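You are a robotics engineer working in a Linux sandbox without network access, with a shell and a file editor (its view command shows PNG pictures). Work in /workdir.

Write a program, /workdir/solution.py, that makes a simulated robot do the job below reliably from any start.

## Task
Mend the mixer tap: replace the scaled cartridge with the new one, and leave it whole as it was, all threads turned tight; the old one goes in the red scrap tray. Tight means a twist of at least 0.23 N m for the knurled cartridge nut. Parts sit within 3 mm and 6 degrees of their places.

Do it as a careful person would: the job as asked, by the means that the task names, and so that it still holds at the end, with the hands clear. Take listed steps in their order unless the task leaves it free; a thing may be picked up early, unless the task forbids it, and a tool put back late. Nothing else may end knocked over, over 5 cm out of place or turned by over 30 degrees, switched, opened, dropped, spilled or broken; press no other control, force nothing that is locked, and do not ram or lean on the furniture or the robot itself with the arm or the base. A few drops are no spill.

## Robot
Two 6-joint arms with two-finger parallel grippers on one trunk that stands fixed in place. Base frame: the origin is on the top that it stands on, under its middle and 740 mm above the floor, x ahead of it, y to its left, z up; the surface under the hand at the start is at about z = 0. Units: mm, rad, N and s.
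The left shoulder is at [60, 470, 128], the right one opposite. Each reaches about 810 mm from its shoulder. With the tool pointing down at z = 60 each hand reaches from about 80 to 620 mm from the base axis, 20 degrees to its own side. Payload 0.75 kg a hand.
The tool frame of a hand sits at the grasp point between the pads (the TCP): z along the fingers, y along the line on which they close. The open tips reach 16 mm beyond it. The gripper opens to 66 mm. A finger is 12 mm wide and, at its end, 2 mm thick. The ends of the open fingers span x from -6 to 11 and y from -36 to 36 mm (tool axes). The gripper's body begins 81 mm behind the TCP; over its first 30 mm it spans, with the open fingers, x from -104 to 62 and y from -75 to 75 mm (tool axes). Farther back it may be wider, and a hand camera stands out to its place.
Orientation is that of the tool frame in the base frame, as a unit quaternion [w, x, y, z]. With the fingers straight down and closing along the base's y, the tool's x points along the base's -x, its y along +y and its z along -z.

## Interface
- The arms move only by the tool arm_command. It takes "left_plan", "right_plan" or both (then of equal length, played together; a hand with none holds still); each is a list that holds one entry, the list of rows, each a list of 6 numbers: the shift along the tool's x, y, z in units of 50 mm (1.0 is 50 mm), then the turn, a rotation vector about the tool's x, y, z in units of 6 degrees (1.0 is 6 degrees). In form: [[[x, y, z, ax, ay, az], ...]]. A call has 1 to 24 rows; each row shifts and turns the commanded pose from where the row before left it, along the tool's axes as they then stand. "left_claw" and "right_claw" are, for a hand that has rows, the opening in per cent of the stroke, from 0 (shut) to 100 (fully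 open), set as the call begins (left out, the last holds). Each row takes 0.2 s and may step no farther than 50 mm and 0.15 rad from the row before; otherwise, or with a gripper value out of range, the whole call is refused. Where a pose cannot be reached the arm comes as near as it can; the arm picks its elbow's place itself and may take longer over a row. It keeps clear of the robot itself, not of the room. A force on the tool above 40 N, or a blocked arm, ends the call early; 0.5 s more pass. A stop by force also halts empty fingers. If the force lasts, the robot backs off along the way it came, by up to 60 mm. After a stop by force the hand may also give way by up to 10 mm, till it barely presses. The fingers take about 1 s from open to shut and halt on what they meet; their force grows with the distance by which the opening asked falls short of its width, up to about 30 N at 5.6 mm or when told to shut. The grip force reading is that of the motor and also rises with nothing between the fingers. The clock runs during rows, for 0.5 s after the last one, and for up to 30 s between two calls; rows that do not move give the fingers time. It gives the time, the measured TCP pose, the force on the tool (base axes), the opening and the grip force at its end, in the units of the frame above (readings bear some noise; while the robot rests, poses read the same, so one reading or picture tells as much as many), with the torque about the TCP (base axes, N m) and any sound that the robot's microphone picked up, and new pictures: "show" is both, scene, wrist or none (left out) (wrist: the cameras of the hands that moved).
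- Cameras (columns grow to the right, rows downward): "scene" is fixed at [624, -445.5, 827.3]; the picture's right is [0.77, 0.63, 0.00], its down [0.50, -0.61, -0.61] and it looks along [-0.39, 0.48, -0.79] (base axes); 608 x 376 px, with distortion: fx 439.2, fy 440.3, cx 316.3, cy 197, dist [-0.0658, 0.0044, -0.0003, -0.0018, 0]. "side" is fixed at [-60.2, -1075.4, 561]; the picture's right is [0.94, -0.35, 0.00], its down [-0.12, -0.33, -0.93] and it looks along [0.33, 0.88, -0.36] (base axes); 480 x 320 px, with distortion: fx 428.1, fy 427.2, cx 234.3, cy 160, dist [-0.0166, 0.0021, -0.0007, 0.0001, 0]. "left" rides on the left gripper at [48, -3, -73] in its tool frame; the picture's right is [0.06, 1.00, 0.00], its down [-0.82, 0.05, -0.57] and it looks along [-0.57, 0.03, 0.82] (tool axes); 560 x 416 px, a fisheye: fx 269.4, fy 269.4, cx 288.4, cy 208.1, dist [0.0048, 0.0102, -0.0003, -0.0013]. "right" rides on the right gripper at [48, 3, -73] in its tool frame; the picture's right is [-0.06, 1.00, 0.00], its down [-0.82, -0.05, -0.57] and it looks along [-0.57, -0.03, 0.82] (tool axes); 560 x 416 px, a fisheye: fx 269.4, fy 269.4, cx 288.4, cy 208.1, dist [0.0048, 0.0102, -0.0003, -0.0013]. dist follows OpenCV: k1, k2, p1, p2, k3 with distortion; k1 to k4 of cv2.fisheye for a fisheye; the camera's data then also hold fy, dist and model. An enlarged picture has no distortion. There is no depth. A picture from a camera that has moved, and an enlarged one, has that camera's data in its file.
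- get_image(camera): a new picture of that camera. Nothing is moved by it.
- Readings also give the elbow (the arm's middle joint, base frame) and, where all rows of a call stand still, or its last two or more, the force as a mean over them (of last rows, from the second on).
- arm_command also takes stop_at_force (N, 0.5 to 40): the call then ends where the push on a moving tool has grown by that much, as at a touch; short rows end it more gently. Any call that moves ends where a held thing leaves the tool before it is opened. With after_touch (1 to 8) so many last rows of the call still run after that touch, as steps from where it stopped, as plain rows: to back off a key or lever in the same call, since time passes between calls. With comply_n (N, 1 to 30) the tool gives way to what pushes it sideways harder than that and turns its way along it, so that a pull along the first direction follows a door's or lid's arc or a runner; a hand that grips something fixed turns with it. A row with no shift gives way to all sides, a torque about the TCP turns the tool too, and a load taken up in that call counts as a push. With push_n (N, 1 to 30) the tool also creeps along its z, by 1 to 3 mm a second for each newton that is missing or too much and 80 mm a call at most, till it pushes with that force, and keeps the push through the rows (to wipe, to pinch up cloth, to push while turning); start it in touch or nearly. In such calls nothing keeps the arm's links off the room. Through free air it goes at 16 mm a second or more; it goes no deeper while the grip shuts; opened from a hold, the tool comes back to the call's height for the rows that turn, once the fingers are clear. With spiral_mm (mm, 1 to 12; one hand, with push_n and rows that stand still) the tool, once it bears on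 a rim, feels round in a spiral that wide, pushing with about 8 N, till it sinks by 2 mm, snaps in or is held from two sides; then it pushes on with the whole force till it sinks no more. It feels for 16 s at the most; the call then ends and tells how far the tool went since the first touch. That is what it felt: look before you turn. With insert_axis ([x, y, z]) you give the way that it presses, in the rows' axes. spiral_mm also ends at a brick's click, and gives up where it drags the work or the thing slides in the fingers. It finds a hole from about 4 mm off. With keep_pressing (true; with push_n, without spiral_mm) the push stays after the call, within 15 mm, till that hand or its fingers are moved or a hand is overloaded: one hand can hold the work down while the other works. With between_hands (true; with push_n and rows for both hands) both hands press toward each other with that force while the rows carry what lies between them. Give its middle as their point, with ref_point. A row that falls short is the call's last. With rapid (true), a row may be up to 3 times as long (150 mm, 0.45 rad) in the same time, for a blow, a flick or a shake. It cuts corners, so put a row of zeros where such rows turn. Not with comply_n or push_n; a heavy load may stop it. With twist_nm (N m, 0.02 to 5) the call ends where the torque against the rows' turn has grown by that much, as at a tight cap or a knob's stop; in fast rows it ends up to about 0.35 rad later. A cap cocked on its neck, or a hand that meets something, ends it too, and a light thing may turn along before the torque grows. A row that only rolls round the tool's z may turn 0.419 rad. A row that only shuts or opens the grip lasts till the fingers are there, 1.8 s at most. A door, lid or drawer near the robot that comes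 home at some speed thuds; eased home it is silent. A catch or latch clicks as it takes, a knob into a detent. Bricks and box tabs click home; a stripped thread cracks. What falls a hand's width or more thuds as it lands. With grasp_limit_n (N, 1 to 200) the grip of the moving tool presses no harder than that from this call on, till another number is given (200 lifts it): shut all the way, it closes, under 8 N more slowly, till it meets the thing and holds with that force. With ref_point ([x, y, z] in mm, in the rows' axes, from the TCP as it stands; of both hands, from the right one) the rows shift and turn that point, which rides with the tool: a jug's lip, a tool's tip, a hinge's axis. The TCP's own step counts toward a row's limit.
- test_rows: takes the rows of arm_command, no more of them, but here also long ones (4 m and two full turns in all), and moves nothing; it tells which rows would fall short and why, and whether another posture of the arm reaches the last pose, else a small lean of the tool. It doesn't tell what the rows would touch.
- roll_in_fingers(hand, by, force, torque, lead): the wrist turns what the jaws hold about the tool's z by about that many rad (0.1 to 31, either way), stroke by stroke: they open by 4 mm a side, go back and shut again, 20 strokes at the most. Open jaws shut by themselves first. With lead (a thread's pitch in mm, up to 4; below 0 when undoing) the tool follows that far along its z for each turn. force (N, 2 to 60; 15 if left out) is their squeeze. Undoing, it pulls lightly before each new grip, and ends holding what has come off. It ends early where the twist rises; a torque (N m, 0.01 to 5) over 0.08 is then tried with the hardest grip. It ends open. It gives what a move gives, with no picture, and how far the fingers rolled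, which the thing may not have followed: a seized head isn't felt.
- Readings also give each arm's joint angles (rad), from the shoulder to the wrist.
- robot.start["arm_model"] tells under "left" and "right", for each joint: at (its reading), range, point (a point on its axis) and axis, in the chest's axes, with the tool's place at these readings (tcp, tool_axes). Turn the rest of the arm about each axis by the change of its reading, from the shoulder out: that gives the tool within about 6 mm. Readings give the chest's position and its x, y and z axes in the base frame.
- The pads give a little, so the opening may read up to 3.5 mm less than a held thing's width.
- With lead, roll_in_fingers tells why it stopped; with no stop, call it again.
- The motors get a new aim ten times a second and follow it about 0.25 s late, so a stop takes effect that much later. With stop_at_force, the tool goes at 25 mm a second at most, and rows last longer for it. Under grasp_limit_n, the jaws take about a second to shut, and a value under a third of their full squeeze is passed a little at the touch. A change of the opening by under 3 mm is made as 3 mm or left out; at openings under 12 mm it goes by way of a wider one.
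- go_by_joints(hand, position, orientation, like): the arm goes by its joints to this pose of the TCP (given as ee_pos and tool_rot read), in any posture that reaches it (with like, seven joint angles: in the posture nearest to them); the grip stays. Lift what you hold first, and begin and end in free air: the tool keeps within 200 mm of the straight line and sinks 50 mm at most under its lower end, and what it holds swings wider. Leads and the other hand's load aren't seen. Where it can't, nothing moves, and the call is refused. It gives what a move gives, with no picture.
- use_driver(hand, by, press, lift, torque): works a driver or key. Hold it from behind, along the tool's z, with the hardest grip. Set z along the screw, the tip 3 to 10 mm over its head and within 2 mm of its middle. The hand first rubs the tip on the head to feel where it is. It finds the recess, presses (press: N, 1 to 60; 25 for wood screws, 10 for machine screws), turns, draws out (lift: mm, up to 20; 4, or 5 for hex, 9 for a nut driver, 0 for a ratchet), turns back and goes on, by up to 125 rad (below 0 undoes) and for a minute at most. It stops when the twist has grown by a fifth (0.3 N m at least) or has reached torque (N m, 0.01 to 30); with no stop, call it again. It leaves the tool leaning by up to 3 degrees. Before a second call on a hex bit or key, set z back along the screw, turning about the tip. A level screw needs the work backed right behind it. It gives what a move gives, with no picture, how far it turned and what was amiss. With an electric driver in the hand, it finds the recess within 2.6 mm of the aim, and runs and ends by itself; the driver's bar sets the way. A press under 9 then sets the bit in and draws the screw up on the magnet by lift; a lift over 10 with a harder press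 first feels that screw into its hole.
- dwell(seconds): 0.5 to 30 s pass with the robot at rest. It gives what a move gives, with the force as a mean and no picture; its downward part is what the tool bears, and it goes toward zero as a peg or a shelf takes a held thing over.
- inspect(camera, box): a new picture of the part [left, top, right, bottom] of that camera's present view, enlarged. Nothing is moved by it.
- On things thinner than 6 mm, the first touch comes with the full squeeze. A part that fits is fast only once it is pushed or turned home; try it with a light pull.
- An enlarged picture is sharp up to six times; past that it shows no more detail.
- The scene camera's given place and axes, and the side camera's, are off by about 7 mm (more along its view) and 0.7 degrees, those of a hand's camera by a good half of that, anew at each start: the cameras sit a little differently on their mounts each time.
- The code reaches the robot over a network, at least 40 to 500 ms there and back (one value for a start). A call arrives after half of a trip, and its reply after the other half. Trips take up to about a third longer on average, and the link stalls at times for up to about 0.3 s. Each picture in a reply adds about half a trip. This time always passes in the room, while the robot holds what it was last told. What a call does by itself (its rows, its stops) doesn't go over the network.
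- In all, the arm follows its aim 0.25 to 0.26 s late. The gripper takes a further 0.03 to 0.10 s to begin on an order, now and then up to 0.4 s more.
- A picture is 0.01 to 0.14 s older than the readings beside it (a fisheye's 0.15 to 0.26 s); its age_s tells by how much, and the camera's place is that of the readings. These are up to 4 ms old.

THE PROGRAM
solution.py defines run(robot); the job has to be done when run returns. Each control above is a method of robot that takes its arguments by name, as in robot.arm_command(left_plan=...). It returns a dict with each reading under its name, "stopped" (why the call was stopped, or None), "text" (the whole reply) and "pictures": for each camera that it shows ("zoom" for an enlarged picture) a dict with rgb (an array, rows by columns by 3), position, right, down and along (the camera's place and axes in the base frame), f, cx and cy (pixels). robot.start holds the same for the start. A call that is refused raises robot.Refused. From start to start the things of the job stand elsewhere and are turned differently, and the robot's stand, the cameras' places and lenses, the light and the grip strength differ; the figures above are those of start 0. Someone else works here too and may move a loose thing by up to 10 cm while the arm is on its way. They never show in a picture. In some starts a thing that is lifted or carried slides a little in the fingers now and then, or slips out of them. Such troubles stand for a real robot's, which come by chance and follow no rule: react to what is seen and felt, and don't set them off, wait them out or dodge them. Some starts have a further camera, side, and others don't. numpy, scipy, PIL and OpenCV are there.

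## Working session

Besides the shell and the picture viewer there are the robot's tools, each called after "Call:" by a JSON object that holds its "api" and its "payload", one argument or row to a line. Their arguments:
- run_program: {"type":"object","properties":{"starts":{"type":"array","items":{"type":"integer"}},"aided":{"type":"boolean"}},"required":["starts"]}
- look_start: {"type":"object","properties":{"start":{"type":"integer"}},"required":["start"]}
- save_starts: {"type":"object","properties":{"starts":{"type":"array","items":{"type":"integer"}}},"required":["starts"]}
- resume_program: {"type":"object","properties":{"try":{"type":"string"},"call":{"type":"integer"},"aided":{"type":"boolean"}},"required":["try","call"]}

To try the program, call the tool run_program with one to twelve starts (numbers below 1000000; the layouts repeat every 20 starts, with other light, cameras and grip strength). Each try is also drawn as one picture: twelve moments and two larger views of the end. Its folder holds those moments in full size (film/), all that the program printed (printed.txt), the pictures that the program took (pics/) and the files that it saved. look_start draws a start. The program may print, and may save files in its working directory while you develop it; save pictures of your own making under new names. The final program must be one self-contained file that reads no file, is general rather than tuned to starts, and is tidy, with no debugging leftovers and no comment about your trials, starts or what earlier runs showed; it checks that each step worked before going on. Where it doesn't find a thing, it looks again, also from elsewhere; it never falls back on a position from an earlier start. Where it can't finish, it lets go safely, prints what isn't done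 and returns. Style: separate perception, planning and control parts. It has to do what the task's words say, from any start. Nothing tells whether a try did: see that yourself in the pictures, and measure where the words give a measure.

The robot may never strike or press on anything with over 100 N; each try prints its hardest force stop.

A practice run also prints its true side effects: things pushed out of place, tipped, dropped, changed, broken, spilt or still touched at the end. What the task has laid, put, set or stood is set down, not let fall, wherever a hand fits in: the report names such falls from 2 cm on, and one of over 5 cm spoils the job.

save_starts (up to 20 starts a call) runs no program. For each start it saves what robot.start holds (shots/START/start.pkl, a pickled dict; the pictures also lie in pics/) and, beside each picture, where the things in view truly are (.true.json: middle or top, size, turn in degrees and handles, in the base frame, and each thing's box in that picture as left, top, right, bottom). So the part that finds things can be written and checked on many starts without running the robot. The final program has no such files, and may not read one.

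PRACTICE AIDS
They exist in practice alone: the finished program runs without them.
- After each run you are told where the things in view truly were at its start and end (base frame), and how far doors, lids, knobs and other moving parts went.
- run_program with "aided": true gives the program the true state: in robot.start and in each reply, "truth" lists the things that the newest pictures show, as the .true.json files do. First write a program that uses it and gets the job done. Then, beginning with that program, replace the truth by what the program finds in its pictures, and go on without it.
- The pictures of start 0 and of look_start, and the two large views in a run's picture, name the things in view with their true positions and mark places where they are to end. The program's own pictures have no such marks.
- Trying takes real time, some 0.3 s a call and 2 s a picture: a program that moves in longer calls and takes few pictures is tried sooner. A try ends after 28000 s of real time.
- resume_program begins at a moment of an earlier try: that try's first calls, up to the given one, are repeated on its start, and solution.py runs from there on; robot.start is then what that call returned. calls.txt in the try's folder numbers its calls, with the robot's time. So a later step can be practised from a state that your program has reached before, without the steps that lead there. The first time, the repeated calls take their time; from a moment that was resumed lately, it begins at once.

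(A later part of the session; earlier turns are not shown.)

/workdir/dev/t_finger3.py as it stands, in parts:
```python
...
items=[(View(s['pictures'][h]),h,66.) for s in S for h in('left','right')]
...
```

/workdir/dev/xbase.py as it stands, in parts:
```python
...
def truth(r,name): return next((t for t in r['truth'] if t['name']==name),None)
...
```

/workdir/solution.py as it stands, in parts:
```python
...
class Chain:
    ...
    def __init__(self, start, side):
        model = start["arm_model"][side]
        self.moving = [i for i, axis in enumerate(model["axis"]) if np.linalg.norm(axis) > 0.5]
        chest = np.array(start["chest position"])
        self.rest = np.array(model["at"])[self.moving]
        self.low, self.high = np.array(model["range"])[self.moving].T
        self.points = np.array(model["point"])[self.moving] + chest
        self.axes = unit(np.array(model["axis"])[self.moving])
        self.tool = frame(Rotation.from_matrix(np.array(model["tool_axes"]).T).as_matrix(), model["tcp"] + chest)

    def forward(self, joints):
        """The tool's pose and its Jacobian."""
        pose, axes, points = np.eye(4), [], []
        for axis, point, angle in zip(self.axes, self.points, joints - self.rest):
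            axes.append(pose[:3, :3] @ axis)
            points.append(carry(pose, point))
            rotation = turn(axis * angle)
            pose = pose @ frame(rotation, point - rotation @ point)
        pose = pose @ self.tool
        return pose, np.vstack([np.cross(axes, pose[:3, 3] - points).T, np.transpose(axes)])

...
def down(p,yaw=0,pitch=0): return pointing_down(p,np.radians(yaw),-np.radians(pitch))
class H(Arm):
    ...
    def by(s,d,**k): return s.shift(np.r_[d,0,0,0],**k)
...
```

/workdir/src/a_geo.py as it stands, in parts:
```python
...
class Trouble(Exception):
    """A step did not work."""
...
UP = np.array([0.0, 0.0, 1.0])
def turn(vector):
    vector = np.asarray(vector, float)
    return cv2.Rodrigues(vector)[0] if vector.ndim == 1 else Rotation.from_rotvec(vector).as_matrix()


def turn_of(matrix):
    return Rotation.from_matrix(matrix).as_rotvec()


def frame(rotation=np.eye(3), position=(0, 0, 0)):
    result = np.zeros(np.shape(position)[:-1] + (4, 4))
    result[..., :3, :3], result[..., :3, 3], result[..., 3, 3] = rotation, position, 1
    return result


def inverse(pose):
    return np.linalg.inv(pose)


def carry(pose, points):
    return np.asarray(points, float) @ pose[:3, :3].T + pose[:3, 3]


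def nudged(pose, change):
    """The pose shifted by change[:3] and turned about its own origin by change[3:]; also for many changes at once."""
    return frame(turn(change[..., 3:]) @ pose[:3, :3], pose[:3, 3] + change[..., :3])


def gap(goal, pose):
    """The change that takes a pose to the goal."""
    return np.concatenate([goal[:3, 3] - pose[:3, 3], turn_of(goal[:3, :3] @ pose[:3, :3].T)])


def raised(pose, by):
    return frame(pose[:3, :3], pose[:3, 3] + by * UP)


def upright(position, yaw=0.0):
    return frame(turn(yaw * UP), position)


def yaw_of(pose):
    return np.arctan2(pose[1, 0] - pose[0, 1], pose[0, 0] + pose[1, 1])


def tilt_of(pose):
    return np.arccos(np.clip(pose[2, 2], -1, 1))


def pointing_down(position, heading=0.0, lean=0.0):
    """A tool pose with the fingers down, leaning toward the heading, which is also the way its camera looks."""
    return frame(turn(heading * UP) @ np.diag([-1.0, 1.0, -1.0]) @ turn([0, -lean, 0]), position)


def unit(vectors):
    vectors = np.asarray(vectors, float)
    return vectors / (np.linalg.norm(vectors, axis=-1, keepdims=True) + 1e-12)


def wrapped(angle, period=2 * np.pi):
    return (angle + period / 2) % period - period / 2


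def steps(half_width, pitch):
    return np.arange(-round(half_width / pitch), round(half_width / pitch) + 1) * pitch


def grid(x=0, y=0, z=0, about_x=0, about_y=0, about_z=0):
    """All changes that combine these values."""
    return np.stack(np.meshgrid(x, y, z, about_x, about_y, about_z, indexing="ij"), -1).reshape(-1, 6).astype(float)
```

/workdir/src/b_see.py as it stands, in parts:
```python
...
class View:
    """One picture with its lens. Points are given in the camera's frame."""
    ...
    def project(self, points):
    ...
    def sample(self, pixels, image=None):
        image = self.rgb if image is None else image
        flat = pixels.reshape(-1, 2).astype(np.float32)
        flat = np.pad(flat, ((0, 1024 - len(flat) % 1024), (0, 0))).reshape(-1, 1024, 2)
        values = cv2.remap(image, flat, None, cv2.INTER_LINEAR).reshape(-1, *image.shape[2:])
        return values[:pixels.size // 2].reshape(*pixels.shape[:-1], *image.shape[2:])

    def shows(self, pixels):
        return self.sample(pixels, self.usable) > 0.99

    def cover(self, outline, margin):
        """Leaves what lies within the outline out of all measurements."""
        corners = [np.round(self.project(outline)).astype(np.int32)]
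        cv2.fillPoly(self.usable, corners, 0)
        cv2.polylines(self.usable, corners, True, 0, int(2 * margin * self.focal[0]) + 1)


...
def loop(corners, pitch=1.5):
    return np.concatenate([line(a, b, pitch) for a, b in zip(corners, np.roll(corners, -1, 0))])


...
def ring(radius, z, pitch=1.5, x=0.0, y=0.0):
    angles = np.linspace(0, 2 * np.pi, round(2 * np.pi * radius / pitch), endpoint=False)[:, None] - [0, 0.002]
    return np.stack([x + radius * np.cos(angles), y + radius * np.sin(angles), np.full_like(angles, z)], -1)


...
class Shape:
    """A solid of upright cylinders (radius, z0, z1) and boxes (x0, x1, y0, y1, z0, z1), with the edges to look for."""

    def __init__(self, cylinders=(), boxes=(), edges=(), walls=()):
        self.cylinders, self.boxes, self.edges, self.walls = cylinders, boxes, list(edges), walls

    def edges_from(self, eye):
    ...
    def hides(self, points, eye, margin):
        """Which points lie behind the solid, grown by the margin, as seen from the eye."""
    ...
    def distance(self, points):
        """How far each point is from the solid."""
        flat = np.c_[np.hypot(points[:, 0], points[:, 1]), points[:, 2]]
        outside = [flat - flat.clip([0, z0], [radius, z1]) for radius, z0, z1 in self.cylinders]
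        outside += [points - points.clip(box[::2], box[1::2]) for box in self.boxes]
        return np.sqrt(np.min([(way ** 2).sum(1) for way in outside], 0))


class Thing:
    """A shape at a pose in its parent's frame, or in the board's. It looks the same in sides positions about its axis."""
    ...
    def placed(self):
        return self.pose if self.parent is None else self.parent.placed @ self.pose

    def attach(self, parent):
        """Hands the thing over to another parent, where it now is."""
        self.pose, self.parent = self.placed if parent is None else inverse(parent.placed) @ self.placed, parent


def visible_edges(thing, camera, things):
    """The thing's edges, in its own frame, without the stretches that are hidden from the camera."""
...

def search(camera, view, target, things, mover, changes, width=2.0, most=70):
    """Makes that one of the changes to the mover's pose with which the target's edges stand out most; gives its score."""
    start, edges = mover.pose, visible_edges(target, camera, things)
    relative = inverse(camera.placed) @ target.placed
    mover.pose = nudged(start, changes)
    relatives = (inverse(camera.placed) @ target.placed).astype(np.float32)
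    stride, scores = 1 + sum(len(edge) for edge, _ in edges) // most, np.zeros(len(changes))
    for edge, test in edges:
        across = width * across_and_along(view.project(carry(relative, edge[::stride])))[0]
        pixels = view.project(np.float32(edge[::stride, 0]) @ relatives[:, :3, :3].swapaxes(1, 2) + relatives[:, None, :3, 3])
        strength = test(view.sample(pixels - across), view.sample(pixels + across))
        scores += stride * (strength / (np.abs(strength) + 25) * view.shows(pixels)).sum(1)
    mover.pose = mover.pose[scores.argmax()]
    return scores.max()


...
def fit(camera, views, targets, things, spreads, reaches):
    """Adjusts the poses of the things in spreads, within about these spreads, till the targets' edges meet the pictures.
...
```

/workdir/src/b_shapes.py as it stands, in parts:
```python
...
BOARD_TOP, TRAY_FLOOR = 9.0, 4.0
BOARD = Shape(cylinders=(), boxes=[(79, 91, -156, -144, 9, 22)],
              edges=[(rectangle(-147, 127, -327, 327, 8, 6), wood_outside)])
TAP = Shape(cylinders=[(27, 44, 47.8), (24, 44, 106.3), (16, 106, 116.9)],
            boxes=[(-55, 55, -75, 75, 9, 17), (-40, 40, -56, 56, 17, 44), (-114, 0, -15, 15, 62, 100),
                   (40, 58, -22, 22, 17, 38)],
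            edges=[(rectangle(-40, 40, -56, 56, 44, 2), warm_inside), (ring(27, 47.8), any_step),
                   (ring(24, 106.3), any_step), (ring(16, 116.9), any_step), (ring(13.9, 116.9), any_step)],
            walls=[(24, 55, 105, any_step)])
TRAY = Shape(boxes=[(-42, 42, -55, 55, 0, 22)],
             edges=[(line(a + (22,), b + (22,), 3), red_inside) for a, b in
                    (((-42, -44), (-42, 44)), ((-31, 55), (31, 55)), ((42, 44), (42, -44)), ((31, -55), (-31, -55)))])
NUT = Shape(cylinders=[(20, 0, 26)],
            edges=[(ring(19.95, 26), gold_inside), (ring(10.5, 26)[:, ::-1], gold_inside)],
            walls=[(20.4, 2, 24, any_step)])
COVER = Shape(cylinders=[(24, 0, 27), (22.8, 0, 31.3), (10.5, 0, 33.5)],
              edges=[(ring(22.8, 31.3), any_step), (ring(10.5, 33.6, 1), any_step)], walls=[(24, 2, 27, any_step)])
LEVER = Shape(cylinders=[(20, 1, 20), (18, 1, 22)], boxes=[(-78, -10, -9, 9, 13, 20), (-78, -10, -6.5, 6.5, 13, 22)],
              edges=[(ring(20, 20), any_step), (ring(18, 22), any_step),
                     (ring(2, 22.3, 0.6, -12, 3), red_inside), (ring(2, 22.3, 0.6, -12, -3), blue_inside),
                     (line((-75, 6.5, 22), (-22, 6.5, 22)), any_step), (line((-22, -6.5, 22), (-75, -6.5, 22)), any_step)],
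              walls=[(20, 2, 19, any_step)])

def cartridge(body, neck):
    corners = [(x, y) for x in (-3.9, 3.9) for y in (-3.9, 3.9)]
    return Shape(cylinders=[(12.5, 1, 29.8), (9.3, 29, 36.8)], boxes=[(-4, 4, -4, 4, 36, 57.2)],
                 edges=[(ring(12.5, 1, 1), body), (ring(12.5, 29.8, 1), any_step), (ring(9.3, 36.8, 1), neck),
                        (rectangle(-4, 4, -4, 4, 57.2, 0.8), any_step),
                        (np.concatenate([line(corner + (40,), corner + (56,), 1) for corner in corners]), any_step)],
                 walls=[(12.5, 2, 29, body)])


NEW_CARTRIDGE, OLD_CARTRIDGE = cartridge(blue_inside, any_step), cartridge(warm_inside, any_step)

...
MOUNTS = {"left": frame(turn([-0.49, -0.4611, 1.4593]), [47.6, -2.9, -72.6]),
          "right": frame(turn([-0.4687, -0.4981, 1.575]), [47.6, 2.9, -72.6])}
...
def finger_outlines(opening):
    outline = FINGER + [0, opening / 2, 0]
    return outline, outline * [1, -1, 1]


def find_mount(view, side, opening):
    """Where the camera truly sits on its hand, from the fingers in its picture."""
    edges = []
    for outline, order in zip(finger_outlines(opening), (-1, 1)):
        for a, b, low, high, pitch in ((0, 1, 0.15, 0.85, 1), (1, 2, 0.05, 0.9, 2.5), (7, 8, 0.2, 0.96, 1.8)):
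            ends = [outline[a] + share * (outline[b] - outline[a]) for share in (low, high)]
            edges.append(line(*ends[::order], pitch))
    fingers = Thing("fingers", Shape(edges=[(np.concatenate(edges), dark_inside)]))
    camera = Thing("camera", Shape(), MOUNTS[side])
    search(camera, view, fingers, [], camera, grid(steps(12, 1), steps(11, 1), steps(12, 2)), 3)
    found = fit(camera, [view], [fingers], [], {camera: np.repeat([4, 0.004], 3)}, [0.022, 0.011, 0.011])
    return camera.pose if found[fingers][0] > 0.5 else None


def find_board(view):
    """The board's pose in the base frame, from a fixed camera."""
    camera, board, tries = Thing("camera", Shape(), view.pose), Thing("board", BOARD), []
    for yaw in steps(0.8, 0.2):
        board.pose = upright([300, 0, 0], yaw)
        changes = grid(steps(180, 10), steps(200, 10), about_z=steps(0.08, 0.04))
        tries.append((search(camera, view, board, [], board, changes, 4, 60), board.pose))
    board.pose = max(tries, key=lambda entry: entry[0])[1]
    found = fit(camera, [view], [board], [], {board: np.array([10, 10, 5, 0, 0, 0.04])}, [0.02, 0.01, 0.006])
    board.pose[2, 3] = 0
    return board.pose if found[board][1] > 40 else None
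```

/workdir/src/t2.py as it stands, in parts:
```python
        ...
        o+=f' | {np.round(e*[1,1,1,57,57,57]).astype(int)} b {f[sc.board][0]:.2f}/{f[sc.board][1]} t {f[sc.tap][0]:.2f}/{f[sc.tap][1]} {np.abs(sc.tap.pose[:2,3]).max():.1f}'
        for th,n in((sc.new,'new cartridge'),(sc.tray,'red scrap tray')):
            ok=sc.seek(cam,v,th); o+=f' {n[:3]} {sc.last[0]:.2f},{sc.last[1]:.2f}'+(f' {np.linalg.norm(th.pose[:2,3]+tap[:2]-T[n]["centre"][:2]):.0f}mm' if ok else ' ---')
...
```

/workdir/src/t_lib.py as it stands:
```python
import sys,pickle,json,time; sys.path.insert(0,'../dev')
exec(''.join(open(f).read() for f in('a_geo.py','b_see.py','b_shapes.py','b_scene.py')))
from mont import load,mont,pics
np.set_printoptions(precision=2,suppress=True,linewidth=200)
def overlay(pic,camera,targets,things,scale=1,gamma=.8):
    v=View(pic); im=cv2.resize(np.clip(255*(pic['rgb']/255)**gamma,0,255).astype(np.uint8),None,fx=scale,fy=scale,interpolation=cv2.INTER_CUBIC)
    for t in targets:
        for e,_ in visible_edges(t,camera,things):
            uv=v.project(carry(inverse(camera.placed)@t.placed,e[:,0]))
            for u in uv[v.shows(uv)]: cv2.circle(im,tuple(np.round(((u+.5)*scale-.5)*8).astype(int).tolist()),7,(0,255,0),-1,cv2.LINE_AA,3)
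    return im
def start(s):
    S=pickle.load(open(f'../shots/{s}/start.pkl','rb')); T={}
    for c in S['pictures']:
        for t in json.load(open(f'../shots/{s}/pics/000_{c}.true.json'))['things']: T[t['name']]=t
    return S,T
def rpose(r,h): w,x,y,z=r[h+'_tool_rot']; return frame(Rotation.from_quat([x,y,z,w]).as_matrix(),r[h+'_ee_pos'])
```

```bash
cd /workdir/src; python3 - <<'EOF'
s=open('b_see.py').read()
s=s.replace('''    def __init__(self, cylinders=(), boxes=(), edges=(), walls=()):
        self.cylinders, self.boxes, self.edges, self.walls = cylinders, boxes, list(edges), walls
''','''    def __init__(self, cylinders=(), boxes=(), edges=(), walls=(), tint=any_step):
        self.cylinders, self.boxes, self.edges, self.walls, self.tint = cylinders, boxes, list(edges), walls, tint
''')
s=s.replace('''def search(camera, view, target, things, mover, changes, width=2.0, most=70):
    """Makes that one of the changes to the mover's pose with which the target's edges stand out most; gives its score."""
    start, edges = mover.pose, visible_edges(target, camera, things)
''','''def search(camera, view, target, things, mover, changes, reach, most=70):
    """Makes that one of the changes to the mover's pose with which the target's edges stand out most; gives its score.

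    The reach is the angle from an edge at which the colours on its two sides are compared.
    """
    start, edges, width = mover.pose, visible_edges(target, camera, things), max(1.5, reach * view.focal[0])
''')
open('b_see.py','w').write(s)
s=open('b_shapes.py').read()
s=s.replace("steps(12, 2)), 3)","steps(12, 2)), 0.011)").replace("changes, 4, 60)","changes, 0.009, 60)")
s=s.replace("BOARD = Shape(cylinders=(), boxes","BOARD = Shape(boxes")
s=s.replace("walls=[(24, 55, 105, any_step)])","walls=[(24, 55, 105, any_step)], tint=warm_inside)").replace("((31, -55), (-31, -55)))])","((31, -55), (-31, -55)))],\n             tint=red_inside)")
s=s.replace("walls=[(20.4, 2, 24, any_step)])","walls=[(20.4, 2, 24, any_step)], tint=gold_inside)").replace("walls=[(12.5, 2, 29, body)])","walls=[(12.5, 2, 29, body)], tint=body)")
s=s.replace("def cartridge(body, neck):","def cartridge(body):").replace("(ring(9.3, 36.8, 1), neck)","(ring(9.3, 36.8, 1), any_step)").replace("cartridge(blue_inside, any_step), cartridge(warm_inside, any_step)","cartridge(blue_inside), cartridge(warm_inside)")
open('b_shapes.py','w').write(s)
EOF
cat > b_scene.py <<'EOF'


ROUND = 360


class Part(Thing):
    """A loose part of the tap.

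    seat, entry and clear are the heights of its foot where it sits on the tap, where its close fit begins and where it
    is free of the tap. The pads hold it at the height hold over its foot, where it is width wide, from one of the
    headings. It may be mounted in any of the turns.
    """

    def __init__(self, name, shape, tap, seat, entry, clear, hold, width, sides, headings, turns):
        super().__init__(name, shape, upright(seat * UP), tap, sides)
        self.seat, self.entry, self.clear, self.hold, self.width = seat, entry, clear, hold, width
        self.headings, self.turns = headings, turns
        points = grid(steps(84, 12), steps(24, 12), 17)[:, :3]
        self.footprint = points[shape.distance(points) < 5] * [1, 1, 0]


class Scene:
    """What is known of the things on the board. A fit counts when this share of a thing's edges is met."""

    FOUND = 0.6

    def __init__(self):
        self.board, self.tap, self.tray = Thing("board", BOARD), Thing("tap", TAP), Thing("scrap tray", TRAY, sides=2)
        around, square = np.arange(12) * np.pi / 6, np.arange(4) * np.pi / 2
        along_handle = np.r_[steps(0.5, 0.25), steps(0.5, 0.25) + np.pi]
        self.lever = Part("lever", LEVER, self.tap, 145, 159, 159, 13.5, 39, 1, along_handle, [0])
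        self.cover = Part("cover", COVER, self.tap, 107, 134, 159, 21, 47, ROUND, around, [0])
        self.nut = Part("nut", NUT, self.tap, 108, 120, 159, 15.5, 39.4, ROUND, around, around)
        self.old = Part("old cartridge", OLD_CARTRIDGE, self.tap, 101, 117, 117, 50, 7, 4, square, square)
        self.new = Part("new cartridge", NEW_CARTRIDGE, None, 101, 117, 117, 50, 7, 4, square, square)
        self.things = [self.board, self.tap, self.lever, self.cover, self.nut, self.old]

    def locate(self, camera, views, doubt=3.0):
        """Corrects the pose of the camera's hand, which is off by about doubt mm, by the edges of board and tap."""
        spreads = {camera.parent: np.repeat([doubt, doubt / 200], 3)}
        if views[0].fisheye:
            fit(camera, views[:1], [self.board], self.things, spreads, np.geomspace(0.012 * min(doubt, 5), 0.008, 4))
            spreads[self.tap] = np.array([2, 2, 0, 0, 0, 0.03])
        return fit(camera, views, [self.board, self.tap], self.things, spreads, [0.025, 0.014, 0.008, 0.004])

    def locate_anew(self, camera, view):
        """The same for a hand whose pose is only roughly known."""
        turns = grid(about_x=steps(0.2, 0.02), about_y=steps(0.2, 0.02), about_z=steps(0.15, 0.03))
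        search(camera, view, self.board, self.things, camera.parent, turns, 0.022)
        self.locate(camera, [view], 15)
        return self.locate(camera, [view])

    def measure(self, camera, views, thing, spread):
        """Fits the thing to the pictures, within about this spread; tells whether it is there."""
        hand, spread = camera.parent, np.multiply(spread, [1, 1, 1, 1, 1, thing.sides < ROUND])
        before, mm = (hand.pose, thing.pose), 1 / np.linalg.norm(thing.placed[:3, 3] - camera.placed[:3, 3])
        search(camera, views[-1], thing, self.things, thing, grid(*(steps(2.5 * s, 1) for s in spread[:3])), 0.8 * mm, 140)
        yaws = grid(about_z=steps(min(2.5 * spread[5], np.pi / thing.sides), 0.03))
        search(camera, views[-1], thing, self.things, thing, yaws, 0.5 * mm, 400)
        targets = list(dict.fromkeys([thing, self.board, self.tap]))
        spreads = {hand: np.repeat([1, 0.004], 3), thing: spread}
        share, count = fit(camera, views, targets, self.things, spreads, np.array([2.5, 1.5, 1, 0.6, 0.5]) * mm)[thing]
        self.share = share * min(1, count / 40)
        if self.share < self.FOUND:
            hand.pose, thing.pose = before
        return self.share >= self.FOUND

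    def likely_places(self, camera, view, thing):
        """The places on and round the board where the picture shows something like the thing, the likeliest first."""
        xs, ys = steps(240, 3), steps(420, 3)
        points = grid(xs, ys, 25)[:, :3]
        pixels, eye = view.project(carry(inverse(camera.placed), points)), camera.placed[:3, 3]
        free = view.shows(pixels) & (np.linalg.norm(points - eye, axis=1) < 480)
        for other in self.things:
            if other is not thing and other.parent is not thing:
                inward = inverse(other.placed)
                free &= ~other.shape.hides(carry(inward, points), carry(inward, eye), 5)
        ground = eye + (points - eye) * (eye[2] - BOARD_TOP) / (eye[2] - 25)
        beyond = np.maximum(np.abs(ground[:, 0] + 10) - 140, np.abs(ground[:, 1]) - 330)
        colours, oddness = view.sample(pixels).reshape(len(xs), len(ys), 3), 0
        for region, weight in ((beyond < -8, 1.0), ((beyond > 8) & (ground[:, 0] < 140), 0.3)):
            mask = np.float32(region & free).reshape(len(xs), len(ys), 1)
            usual = cv2.blur(colours * mask, (45, 45)) / (cv2.blur(mask, (45, 45))[..., None] + 1e-6)
            oddness = oddness + weight * mask[..., 0] * thing.shape.tint(colours, usual).clip(0)
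        oddness, places = cv2.GaussianBlur(oddness, (0, 0), 3).ravel(), []
        while len(places) < 3 and oddness.max() > 4:
            places.append(points[oddness.argmax()])
            oddness[np.linalg.norm(points - places[-1], axis=1) < 50] = 0
        return places

    def recognise(self, camera, view, thing, place):
        """Tells whether the thing stands near the place, and if so takes note of how it stands."""
        before = thing.pose, thing.parent, self.things
        thing.parent, self.things = None, list(dict.fromkeys(self.things + [thing]))
        mm, span = 1 / np.linalg.norm(place - camera.placed[:3, 3]), 70 if thing.sides <= 2 else 36
        tries = []
        for yaw in steps(np.pi / thing.sides, 0.2):
            thing.pose = upright([place[0], place[1], BOARD_TOP * (thing is not self.tap)], yaw)
            shifts = grid(steps(span, 2), steps(span, 2))
            tries.append((search(camera, view, thing, self.things, thing, shifts, 1.5 * mm), thing.pose))
        thing.pose = max(tries, key=lambda entry: entry[0])[1]
        if self.measure(camera, [view], thing, [2, 2, 0, 0, 0, 0.15]):
            return True
        thing.pose, thing.parent, self.things = before
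        return False
EOF
cat > c_chain.py <<'EOF'


# ----------------------------------------------------------------------------------------------------------------------
# Planning
# ----------------------------------------------------------------------------------------------------------------------

class Chain:
    """The kinematics of one arm. offsets and rest stand for what the arm's readings are known to be off by."""

    MARGIN = np.array([0.1, 0.1, 0.35, 0.1, 0.1, 0.1])

    def __init__(self, start, side, base):
        model = start["arm_model"][side]
        self.moving = [i for i, axis in enumerate(model["axis"]) if np.linalg.norm(axis) > 0.5]
        chest = base @ frame(np.transpose(start["chest axes"]), start["chest position"])
        self.zero = np.array(model["at"])[self.moving]
        self.low, self.high = np.array(model["range"])[self.moving].T + [self.MARGIN, -self.MARGIN]
        self.points = carry(chest, model["point"])[self.moving]
        self.axes = unit(model["axis"])[self.moving] @ chest[:3, :3].T
        self.tool = chest @ frame(Rotation.from_matrix(np.transpose(model["tool_axes"])).as_matrix(), model["tcp"])
        self.offsets, self.rest = np.zeros(6), np.zeros(6)

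    def forward(self, joints):
        """The tool's pose and its Jacobian."""
        rotation, shift, axes, points = np.eye(3), np.zeros(3), [], []
        for axis, point, angle in zip(self.axes, self.points, joints + self.offsets - self.zero):
            axes.append(rotation @ axis)
            points.append(rotation @ point + shift)
            rotation = rotation @ turn(axis * angle)
            shift = points[-1] - rotation @ point
        pose = nudged(frame(rotation, shift) @ self.tool, self.rest)
        return pose, np.vstack([np.cross(axes, pose[:3, 3] - points).T, np.transpose(axes)])

    def solve(self, goal, joints=None):
        """The joint angles that come closest to the goal, and by how much they miss it."""
        scale, joints = np.repeat([1.0, 200.0], 3), (self.zero if joints is None else joints).copy()
        pose = self.forward(joints)[0]
        bearings = [np.arctan2(*(end[:2, 3] - self.points[0, :2])[::-1]) for end in (goal, pose)]
        swing = wrapped(bearings[0] - bearings[1])
        joints[0] += swing * np.sign(self.axes[0, 2])
        joints[5] = wrapped(joints[5] + yaw_of(goal @ inverse(pose)) - swing)
        for _ in range(20):
            pose, jacobian = self.forward(joints)
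            miss, jacobian = gap(goal, pose) * scale, jacobian * scale[:, None]
            step = np.linalg.solve(jacobian.T @ jacobian + 25 * np.eye(6), jacobian.T @ miss)
            joints, last = np.clip(joints + step / max(1, np.abs(step).max() / 0.4), self.low, self.high), joints
            if np.abs(joints - last).max() < 2e-4:
                break
        return joints, np.linalg.norm(miss)

    def strain(self, poses):
        """A cost for taking these poses one after the other: a stretched arm is less exact."""
        joints, cost = None, 0.0
        for pose in poses:
            joints, miss = self.solve(pose, joints)
            cost += 20 * miss + 30 * max(0, 0.85 - joints[2]) + 40 * max(0, abs(joints[5]) - 2.6) + 0.2 * abs(joints[5])
        return cost


PADS = np.array([3.0, 0.0, 9.0])
LEANS = np.radians([0, 7, 14, 21])
HOVER, ROOM = 55.0, 15.0
GRIPPER = np.concatenate([grid(np.linspace(-104, 62, 9), np.linspace(-75, 75, 8), -81)[:, :3],
                          grid(steps(22, 22) + 50, steps(22, 22), -62)[:, :3]])


def hand_points(opening):
    """Points on the outside of a hand, in its tool frame."""
    fingers = [(x, side * (opening / 2 + y), z) for side in (-1, 1)
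               for z, xs, ys in ((16, (-2, 10), (0, 3)), (-8, (-11, 14), (3, 14)), (-34, (-20, 19), (5, 25)),
                                 (-55, (-27, 29), (7, 30, 50))) for x in xs for y in ys]
    return np.concatenate([GRIPPER, fingers])


def opening_for(part):
    return min(66.0, part.width + 25)


def grip_on(part, heading, lean, pads=PADS):
    """The tool's pose in the part's frame."""
    return pointing_down(part.hold * UP, heading, lean) @ frame(position=-pads)


def lift_from(part, holder, scene):
    """How far the part is raised from the holder, and how far over it a hand begins its approach."""
    return max(40.0, part.clear + 12 - part.seat) if holder is scene.tap else HOVER


def clearance(points, things):
    return min((thing.shape.distance(carry(inverse(thing.placed), points)).min() for thing in things), default=np.inf)


def stance_cost(scene, hand, part, holder, pose, grip):
    """A cost for having the hand at this grip with the part at the pose."""
    tool = pose @ grip
    others = [thing for thing in scene.things if thing not in (part, holder) and thing.parent is not scene.tap or
              thing.parent is scene.tap and holder is not scene.tap and thing is not part]
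    crowding = max(0.0, ROOM - clearance(carry(tool, hand_points(opening_for(part))), others))
    toward_leaflet = max(0.0, carry(tool, GRIPPER)[:, 0].max() - 130 - 0.4 * (tool[2, 3] + 81))
    return 3 * crowding + toward_leaflet + hand.chain.strain([tool, raised(tool, lift_from(part, holder, scene))])


def plan_place(scene, hand, part, grip, places):
    """The cheapest of the places, each a holder and a pose in its frame, for this grip; with its cost."""
    costs = [stance_cost(scene, hand, part, holder, holder.placed @ pose, grip) for holder, pose in places]
    return min(costs), places[int(np.argmin(costs))]


def plan_grip(scene, hands, part, places):
    """The hand and the grip with which the part is best taken from where it is to one of the places."""
    pose, options = upright(part.placed[:3, 3], yaw_of(part.placed)), []
    for hand, lean, heading in itertools.product(hands, LEANS, part.headings):
        grip = grip_on(part, heading, lean)
        cost = 12 * lean + hand.parked + stance_cost(scene, hand, part, part.parent, pose, grip)
        options.append((cost, hand, grip))
    best = (150.0, None, None)
    for cost, hand, grip in sorted(options, key=lambda option: option[0]):
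        if cost < best[0]:
            best = min(best, (cost + plan_place(scene, hand, part, grip, places)[0], hand, grip), key=lambda b: b[0])
    if best[1] is None:
        raise Trouble(f"no hand can take the {part.name} from where it is")
    return best[1:]


def plan_spot(scene, hands, part):
    """A free place on the board for the part."""
    others = [thing for thing in scene.things if thing is not part]
    shoulders = np.array([hand.chain.points[0, :2] for hand in hands])

    def cost(place):
        points = part.footprint + place
        beyond = np.maximum(np.abs(points[:, 0] + 20) - 100, np.abs(points[:, 1]) - 290).max()
        reach = np.linalg.norm(shoulders - place[:2], axis=1).min()
        return (2 * max(0, beyond) + max(0, 60 - clearance(points + 17 * UP, others)) + 0.05 * abs(place[1]) +
                max(0, 155 - np.linalg.norm(place[:2] - scene.tap.pose[:2, 3])) + 0.1 * max(0, abs(reach - 380) - 80))

    place = min(grid(steps(100, 20), steps(280, 20), BOARD_TOP)[:, :3], key=cost)
    return [(scene.board, upright(place, turn_)) for turn_ in part.turns]


def plan_path(scene, hand, goal):
    """Joint angles, a short step apart, that take the hand to the goal over the things in its way."""
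    start, (end, miss) = hand.joints, hand.chain.solve(goal)
    if miss > 8:
        raise Trouble(f"the {hand.name} cannot reach its goal")
    points, load = hand_points(hand.opening), hand.load
    if load:
        points = np.concatenate([points, carry(load.pose, load.footprint)])
    others = [thing for thing in scene.things if thing is not load]

    def room(path):
        return clearance(np.concatenate([carry(hand.chain.forward(joints)[0], points) for joints in path]), others)

    needed, options = min(ROOM, room([start]) - 1, room([end]) - 1), []
    for height in (0, max(hand.pose[2, 3], goal[2, 3]), 160, 190, 215, 240):
        lifted = [hand.chain.solve(raised(pose, max(0, height - pose[2, 3])), joints)[0]
                  for pose, joints in ((hand.pose, start), (goal, end))]
        corners, path = [start, *lifted, end], []
        for a, b in zip(corners, corners[1:]):
            length = np.abs(b - a) @ [450, 450, 350, 180, 180, 0]
            count = int(np.ceil(max(length / 25, np.abs(b - a).sum() / 0.11) - 0.05))
            path += list(np.linspace(a, b, count + 1)[1:])
        options.append((room(path + [end]), path))
        if options[-1][0] >= needed:
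            return path
    best, path = max(options, key=lambda option: option[0])
    if best < min(needed, 4):
        raise Trouble(f"the {hand.name} has no free way to its goal")
    return path
EOF
cat > d_arm.py <<'EOF'


# ----------------------------------------------------------------------------------------------------------------------
# Control: the hands
# ----------------------------------------------------------------------------------------------------------------------

class Hand(Thing):
    """One arm with its gripper and camera. Its pose is the true one: the readings, corrected by what the camera saw."""

    PLAY = np.array([1.2, 11.0, 3.0, 2.0, 2.5, 1.2]) * 1e-3

    def __init__(self, robot, side, base):
        super().__init__(side + " hand", Shape())
        self.robot, self.side, self.base = robot, side, base
        self.nominal, self.chain = Chain(robot.start, side, base), Chain(robot.start, side, base)
        self.camera = Thing("camera", Shape(), MOUNTS[side], self)
        self.lens = View(robot.start["pictures"][side])
        self.normal, self.evidence = np.diag(np.r_[np.full(6, 0.03), np.full(3, 15)] ** -2), np.zeros(9)
        self.slack, self.load, self.parked = np.zeros(6), None, False
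        self.read(robot.start)

    def call(self, control, **arguments):
        try:
            return getattr(self.robot, control)(**arguments)
        except self.robot.Refused as refusal:
            raise Trouble(f"a call was refused: {refusal}")

    def read(self, reply):
        w, x, y, z = reply[self.side + "_tool_rot"]
        tool = self.base @ frame(Rotation.from_quat([x, y, z, w]).as_matrix(), reply[self.side + "_ee_pos"])
        joints = np.array(reply[self.side + "_joint angles"])[self.chain.moving]
        pose, jacobian = self.nominal.forward(joints)
        self.joints = joints + np.linalg.solve(jacobian, gap(tool, pose))
        self.pose = self.chain.forward(self.joints)[0]
        self.opening, self.twist = reply[self.side + "_opening"], reply[self.side + "_wrist_torque"][2]

    def learn(self, fully):
        """Takes the present pose, as a picture gave it, for the truth. A full view also tells of the joints' offsets."""
        if fully:
            pose, jacobian = self.nominal.forward(self.joints)
            weights = np.repeat([1.0, 250.0], 3)
            slope = np.c_[jacobian, np.eye(6, 3)] * weights[:, None]
            self.normal += slope.T @ slope
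            self.evidence += slope.T @ (gap(self.pose, pose) * weights)
            self.chain.offsets = np.linalg.solve(self.normal, self.evidence)[:6]
        self.chain.rest = np.zeros(6)
        self.chain.rest = gap(self.pose, self.chain.forward(self.joints)[0])

    def view(self, picture):
        view = View(picture)
        for outline in finger_outlines(self.opening):
            view.cover(carry(inverse(self.camera.pose), loop(outline, 3)[:, 0]), 0.012)
        return view

    def wide_view(self):
        return self.view(self.call("get_image", camera=self.side)["pictures"][self.side])

    def close_view(self, point, radius):
        seen_at = carry(inverse(self.camera.placed), point)
        half = min(130, self.lens.focal[0] * radius / np.linalg.norm(seen_at))
        middle = np.clip(self.lens.project(seen_at), half, self.lens.size - half)
        box = [int(value) for value in np.r_[middle - half, middle + half]]
        return self.view(self.call("inspect", camera=self.side, box=box)["pictures"]["zoom"])

    def run(self, rows, opening=None, **options):
        """Runs rows given in mm and rad; gives the reason if the call was stopped."""
        rows = (np.array(rows) / np.repeat([50, np.radians(6)], 3)).tolist()
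        if opening is not None:
            options[self.side + "_claw"] = float(100 * opening / 66)
        reply = self.call("arm_command", **{self.side + "_plan": [rows]}, **options)
        self.read(reply)
        if reply["stopped"] or "push_n" in options:
            self.slack[:] = 0
        return reply["stopped"]

    def set_fingers(self, opening):
        self.run(np.zeros((2, 6)), opening)

    def roll(self, angle, pace, **options):
        """Turns the last joint alone, counterclockwise as seen from above; gives the reason if it was stopped."""
        count = int(np.ceil(abs(angle) / pace))
        rows = grid(about_z=np.full(count, -angle / max(count, 1)))
        for first in range(0, count, 24):
            stopped = self.run(rows[first:first + 24], **options)
            if stopped:
                return stopped

    def _slack_after(self, travel, slack):
        """Friction leaves each joint behind its aim, by the slack, on the side from which it came."""
        ahead = np.sign(travel) * np.maximum(self.PLAY, np.sign(travel) * slack)
        return np.where(np.abs(travel) > 3e-4, ahead, slack)

    def follow(self, path, opening=None):
        """Moves through these joint angles, taking up the slack of each joint that turns back."""
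        for first in range(0, len(path), 24):
            start = joints = self.joints
            slack, rows, aim = self.slack, [], self.nominal.forward(start + self.slack)[0]
            for goal in path[first:first + 24]:
                slack, joints = self._slack_after(goal - joints, slack), goal
                step, aim = inverse(aim), self.nominal.forward(joints + slack)[0]
                step = step @ aim
                rows.append(np.r_[step[:3, 3], turn_of(step[:3, :3])])
            stopped = self.run(rows, opening)
            if stopped:
                raise Trouble(f"the {self.name} was {stopped}")
            moved = np.abs(self.joints - start) > 1.5e-3
            self.slack = np.where(moved, np.sign(slack) * self.PLAY, slack + joints - self.joints).clip(-2 * self.PLAY, 2 * self.PLAY)

    def trim(self, change, point):
        """The joints' travel for a small change at the point. A joint that has to turn back lands less surely."""
        tolerance = np.array([0.3, 0.3, 1.5, 0.015, 0.015, 0.015])
        jacobian = self.chain.forward(self.joints)[1]
        jacobian[:3] += np.cross(jacobian[3:].T, point - self.pose[:3, 3]).T
        slope, wanted, options = jacobian / tolerance[:, None], change / tolerance, []
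        for used in itertools.product((0, 1), repeat=6):
            part = slope * used
            travel = np.linalg.solve(part.T @ part + 100 * np.eye(6), part.T @ wanted)
            doubt = 0.12 * self.PLAY * used + 0.25 * np.abs(self._slack_after(travel, self.slack) - self.slack)
            options.append((np.sum((part @ travel - wanted) ** 2) + np.sum((slope * doubt) ** 2), tuple(travel)))
        return np.array(min(options)[1])

    def creep(self, goal, pace, tolerance=np.inf):
        """Brings the hand, or what it holds, up or down to the goal, keeping it in line; tells whether it got there."""
        thing, owed, spare = self.load or self, 0.0, 3
        way = np.sign(goal[2, 3] - thing.placed[2, 3])
        while owed < 12 + pace:
            change = gap(goal, thing.placed)
            if change[2] * way < 1:
                spare -= 1
                if np.hypot(*change[:2]) < tolerance or spare < 0:
                    return True
            change[2] = way * np.clip(change[2] * way, 0, pace)
            travel, height = self.trim(change, thing.placed[:3, 3]), thing.placed[2, 3]
            count = 2 + int(np.abs(travel).sum() / 0.08)
            self.follow(list(self.joints + np.linspace(0, 1, count + 1)[1:, None] * travel))
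            gained = (thing.placed[2, 3] - height) * way
            owed = 0.0 if gained > 0.6 * abs(change[2]) else owed + max(abs(change[2]), 1) - max(gained, 0)
        return False
EOF
cat > e_job.py <<'EOF'


# ----------------------------------------------------------------------------------------------------------------------
# Control: the job
# ----------------------------------------------------------------------------------------------------------------------

STANDING = [3, 3, 0, 0, 0, 0.1]
MOUNTED = [1, 1, 2, 0.02, 0.02, 0.03]
HELD = [1.5, 0.5, 1.5, 0.01, 0.04, 0.02]


class Job:
    def __init__(self, robot):
        self.robot, self.scene, self.hands = robot, Scene(), []

    # Looking

    def survey(self):
        """Finds the board, how the cameras sit on the hands, where the hands truly are, and the loose things."""
        pictures, scene = self.robot.start["pictures"], self.scene
        board = find_board(View(pictures["scene"]))
        if board is None:
            raise Trouble("the work board is not in sight")
        self.hands = [Hand(self.robot, side, inverse(board)) for side in ("left", "right")]
        for hand in self.hands:
            hand.camera.pose = find_mount(hand.lens, hand.side, hand.opening)
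            view = hand.view(pictures[hand.side])
            scene.locate_anew(hand.camera, view)
            hand.learn(True)
        for thing in (scene.tray, scene.new):
            self.find(thing)

    def look(self, hand, focus=None, wide=True):
        """Takes pictures, an enlarged one if there is a thing to focus on, and corrects the hand's pose by them."""
        scene, views = self.scene, [hand.wide_view()] if wide else []
        if focus:
            middle = carry(focus.placed, 20 * UP) if focus is not scene.tap else carry(focus.placed, 100 * UP)
            views.append(hand.close_view(middle, 70))
        found = scene.locate(hand.camera, views, 3 if wide else 1.5)
        if wide and found[scene.board][0] < 0.6:
            found = scene.locate_anew(hand.camera, views[0])
        hand.learn(wide and found[scene.board][1] > 60)
        return views

    def sees(self, hand, thing, spread, wide=False):
        """Measures the thing anew; tells whether it is about where it was thought to be."""
        there = self.scene.measure(hand.camera, self.look(hand, thing, wide), thing, spread)
        hand.learn(False)
        return there

    def seek(self, hand, thing):
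        view = self.look(hand)[0]
        return any(self.scene.recognise(hand.camera, hand.close_view(place, 75 if thing.sides > 2 else 120), thing, place)
                   for place in self.scene.likely_places(hand.camera, view, thing))

    def find(self, thing):
        """Searches for a thing, first from where the hands are and then from elsewhere."""
        hands = [hand for hand in self.hands if not hand.load]
        if any(self.seek(hand, thing) for hand in hands if not hand.parked):
            return
        for x, y, heading in ((-70, 130, 0), (-70, 260, 0), (0, 130, np.pi), (0, 260, np.pi)):
            for hand in hands:
                side = np.sign(hand.chain.points[0, 1])
                self.travel(hand, pointing_down([x, side * y, 200], heading - 0.6 * side))
                if self.seek(hand, thing):
                    return
        raise Trouble(f"the {thing.name} is nowhere to be seen")

    # Moving

    def park(self, hand):
        if not hand.parked:
            shoulder = hand.chain.points[0]
            goal = pointing_down([shoulder[0] + 220, shoulder[1] - 50 * np.sign(shoulder[1]), 240])
            hand.follow(plan_path(self.scene, hand, goal))
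            hand.parked = True

    def travel(self, hand, goal, opening=None):
        for other in self.hands:
            if other is not hand:
                self.park(other)
        hand.parked = False
        hand.follow(plan_path(self.scene, hand, goal), opening)

    def approach(self, hand, part, grip):
        """Brings the open fingers round the part; tells whether the part stayed where it was meanwhile."""
        def goal():
            return upright(part.placed[:3, 3], yaw_of(part.placed)) @ grip

        planned, spread = goal(), MOUNTED if part.parent is self.scene.tap else STANDING
        self.travel(hand, raised(planned, lift_from(part, part.parent, self.scene)), opening_for(part))
        for wide, height, pace, tolerance in ((True, 18, 12, 3), (False, 0, 5, 0.8)):
            if not self.sees(hand, part, spread, wide) or np.abs(gap(goal(), planned) / np.repeat([12, 0.4], 3)).max() > 1:
                hand.creep(raised(planned, lift_from(part, part.parent, self.scene)), 15)
                return False
            if not hand.creep(raised(goal(), height), pace, tolerance):
                raise Trouble(f"the fingers were held up on their way round the {part.name}")
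        return True

    def pick(self, part, places):
        """Takes the part with a grip that suits one of the places, and lifts it clear."""
        for _ in range(4):
            hand, grip = plan_grip(self.scene, self.hands, part, places)
            if self.approach(hand, part, grip):
                break
            self.find(part)
        else:
            raise Trouble(f"the {part.name} does not stay where it was seen")
        hand.set_fingers(0)
        if abs(hand.opening - part.width) > 2:
            raise Trouble(f"the fingers did not close squarely on the {part.name}")
        goal = raised(part.placed, lift_from(part, part.parent, self.scene))
        mounted = part.parent is self.scene.tap
        part.attach(hand)
        hand.load = part
        if not hand.creep(goal, 8 if mounted else 20):
            raise Trouble(f"the {part.name} does not come free")
        return hand

    def place(self, hand, part, places):
        """Carries the part to the best of the places and lets it go there."""
        scene = self.scene
        holder, pose = plan_place(scene, hand, part, inverse(part.pose), places)[1]
        lift = lift_from(part, holder, scene)
        self.travel(hand, raised(holder.placed @ pose, lift) @ inverse(part.pose))
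        self.check_load(hand, wide=True)
        if holder is scene.tap:
            self.insert(hand, part, pose)
        else:
            hand.creep(raised(holder.placed @ pose, 14), 14)
            hand.creep(raised(holder.placed @ pose, -0.5), 5)
        part.attach(holder if holder is scene.tap else None)
        hand.load = None
        hand.set_fingers(opening_for(part))
        hand.creep(raised(hand.pose, lift), 15)

    def check_load(self, hand, wide=False):
        if not self.sees(hand, hand.load, HELD, wide):
            raise Trouble(f"the {hand.load.name} has shifted in the fingers")

    def insert(self, hand, part, pose):
        """Lowers the held part onto the tap."""
        def goal(height):
            return self.scene.tap.placed @ raised(pose, height - part.seat)

        hand.creep(goal(part.entry + 10), 6)
        self.check_load(hand)
        hand.creep(goal(part.entry + 3), 3, 0.6)
        if not hand.creep(goal(part.seat + (5 if part is self.scene.nut else 0.5)), 3):
            print("held up at", part.placed[2, 3])

    def move(self, part, places):
        hand = self.pick(part, places)
        self.place(hand, part, places)
        mounted = part.parent is self.scene.tap
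        if not self.sees(hand, part, MOUNTED if mounted else STANDING):
            raise Trouble(f"the {part.name} does not stand where it was put")

    def take_off(self, part):
        self.move(part, plan_spot(self.scene, self.hands, part))

    def put_on(self, part):
        self.move(part, [(self.scene.tap, upright(part.seat * UP, turn_)) for turn_ in part.turns])

    def scrap(self):
        self.move(self.scene.old, [(self.scene.tray, upright(TRAY_FLOOR * UP, turn_)) for turn_ in np.arange(12) * np.pi / 6])

    # The nut

    def nut_hand(self):
        """Brings the nearer hand over the nut, with its fingers straight down."""
        scene = self.scene
        hand = min(self.hands, key=lambda hand: np.linalg.norm((hand.chain.points[0] - scene.tap.pose[:3, 3])[:2]))
        heading = np.arctan2(*(scene.tap.pose[:3, 3] - hand.chain.points[0])[1::-1])
        self.travel(hand, pointing_down(carry(scene.tap.pose, 200 * UP), heading, 0.2), 66)
        self.sees(hand, scene.nut, MOUNTED, wide=True)
        self.travel(hand, pointing_down(carry(scene.tap.pose, 160 * UP), heading))
        return hand

    def grip_nut(self, hand, roll, offset):
        """Grips the nut anew with the last joint at this angle, the nut's axis offset mm from that of the joint."""
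        nut = self.scene.nut
        hand.roll(roll - hand.joints[5], 0.4)
        if not self.sees(hand, nut, [0.3, 0.3, 1.5, 0, 0, 0], wide=True):
            raise Trouble("the nut is not to be seen on the tap")
        heading = yaw_of(hand.pose @ inverse(pointing_down((0, 0, 0))))
        hand.creep(upright(nut.placed[:3, 3]) @ grip_on(nut, heading, 0, np.array([offset, 0, PADS[2]])), 5, 0.6)
        hand.set_fingers(0)
        if abs(hand.opening - nut.width) > 2:
            raise Trouble("the fingers did not close on the nut")

    def unscrew(self):
        hand = self.nut_hand()
        self.grip_nut(hand, -0.2, PADS[0])
        hand.roll(0.4, 0.05)
        for _ in range(4):
            hand.set_fingers(54)
            self.grip_nut(hand, -2.7, 0.5)
            hand.roll(5.4, 0.25)
        hand.set_fingers(66)
        hand.creep(raised(hand.pose, 25), 15)

    def tighten(self):
        hand = self.nut_hand()
        for _ in range(6):
            self.grip_nut(hand, 2.7, 0.5)
            stopped = hand.roll(-5.4, 0.1, twist_nm=0.12)
            hand.set_fingers(54)
            if stopped:
                break
        self.grip_nut(hand, 0.3, PADS[0])
        for _ in range(12):
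            hand.roll(-0.025, 0.025)
            if hand.twist > 0.45 or hand.twist < -0.45:
                break
        hand.set_fingers(66)
        hand.creep(raised(hand.pose, 25), 15)

    def run(self):
        scene = self.scene
        self.survey()
        self.take_off(scene.lever)
        self.take_off(scene.cover)
        self.unscrew()
        self.take_off(scene.nut)
        self.scrap()
        self.put_on(scene.new)
        self.put_on(scene.nut)
        self.tighten()
        self.put_on(scene.cover)
        self.put_on(scene.lever)
        for hand in self.hands:
            self.park(hand)


def run(robot):
    try:
        Job(robot).run()
    except Trouble as trouble:
        print("Not done:", trouble)
EOF
cat > dbg.py <<'EOF'


import pickle, time, traceback, functools
np.set_printoptions(precision=1,suppress=True,linewidth=220)
LOG=[]; EV=[]; DEPTH=[0]; JOB=[None]; T0=time.time()
def pack(r):
    r=dict(r)
    if r.get('pictures'): r['pictures']={c:dict(p,rgb=cv2.imencode('.png',np.asarray(p['rgb']))[1]) for c,p in r['pictures'].items()}
    return r
def state():
    j=JOB[0]
    if j is None: return None
    s=j.scene; S={t.name:(t.pose.copy(),t.parent and t.parent.name) for t in s.things}
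    for h in j.hands: S[h.name]=(h.pose.copy(),h.camera.pose,h.opening)
    return S
class Spy:
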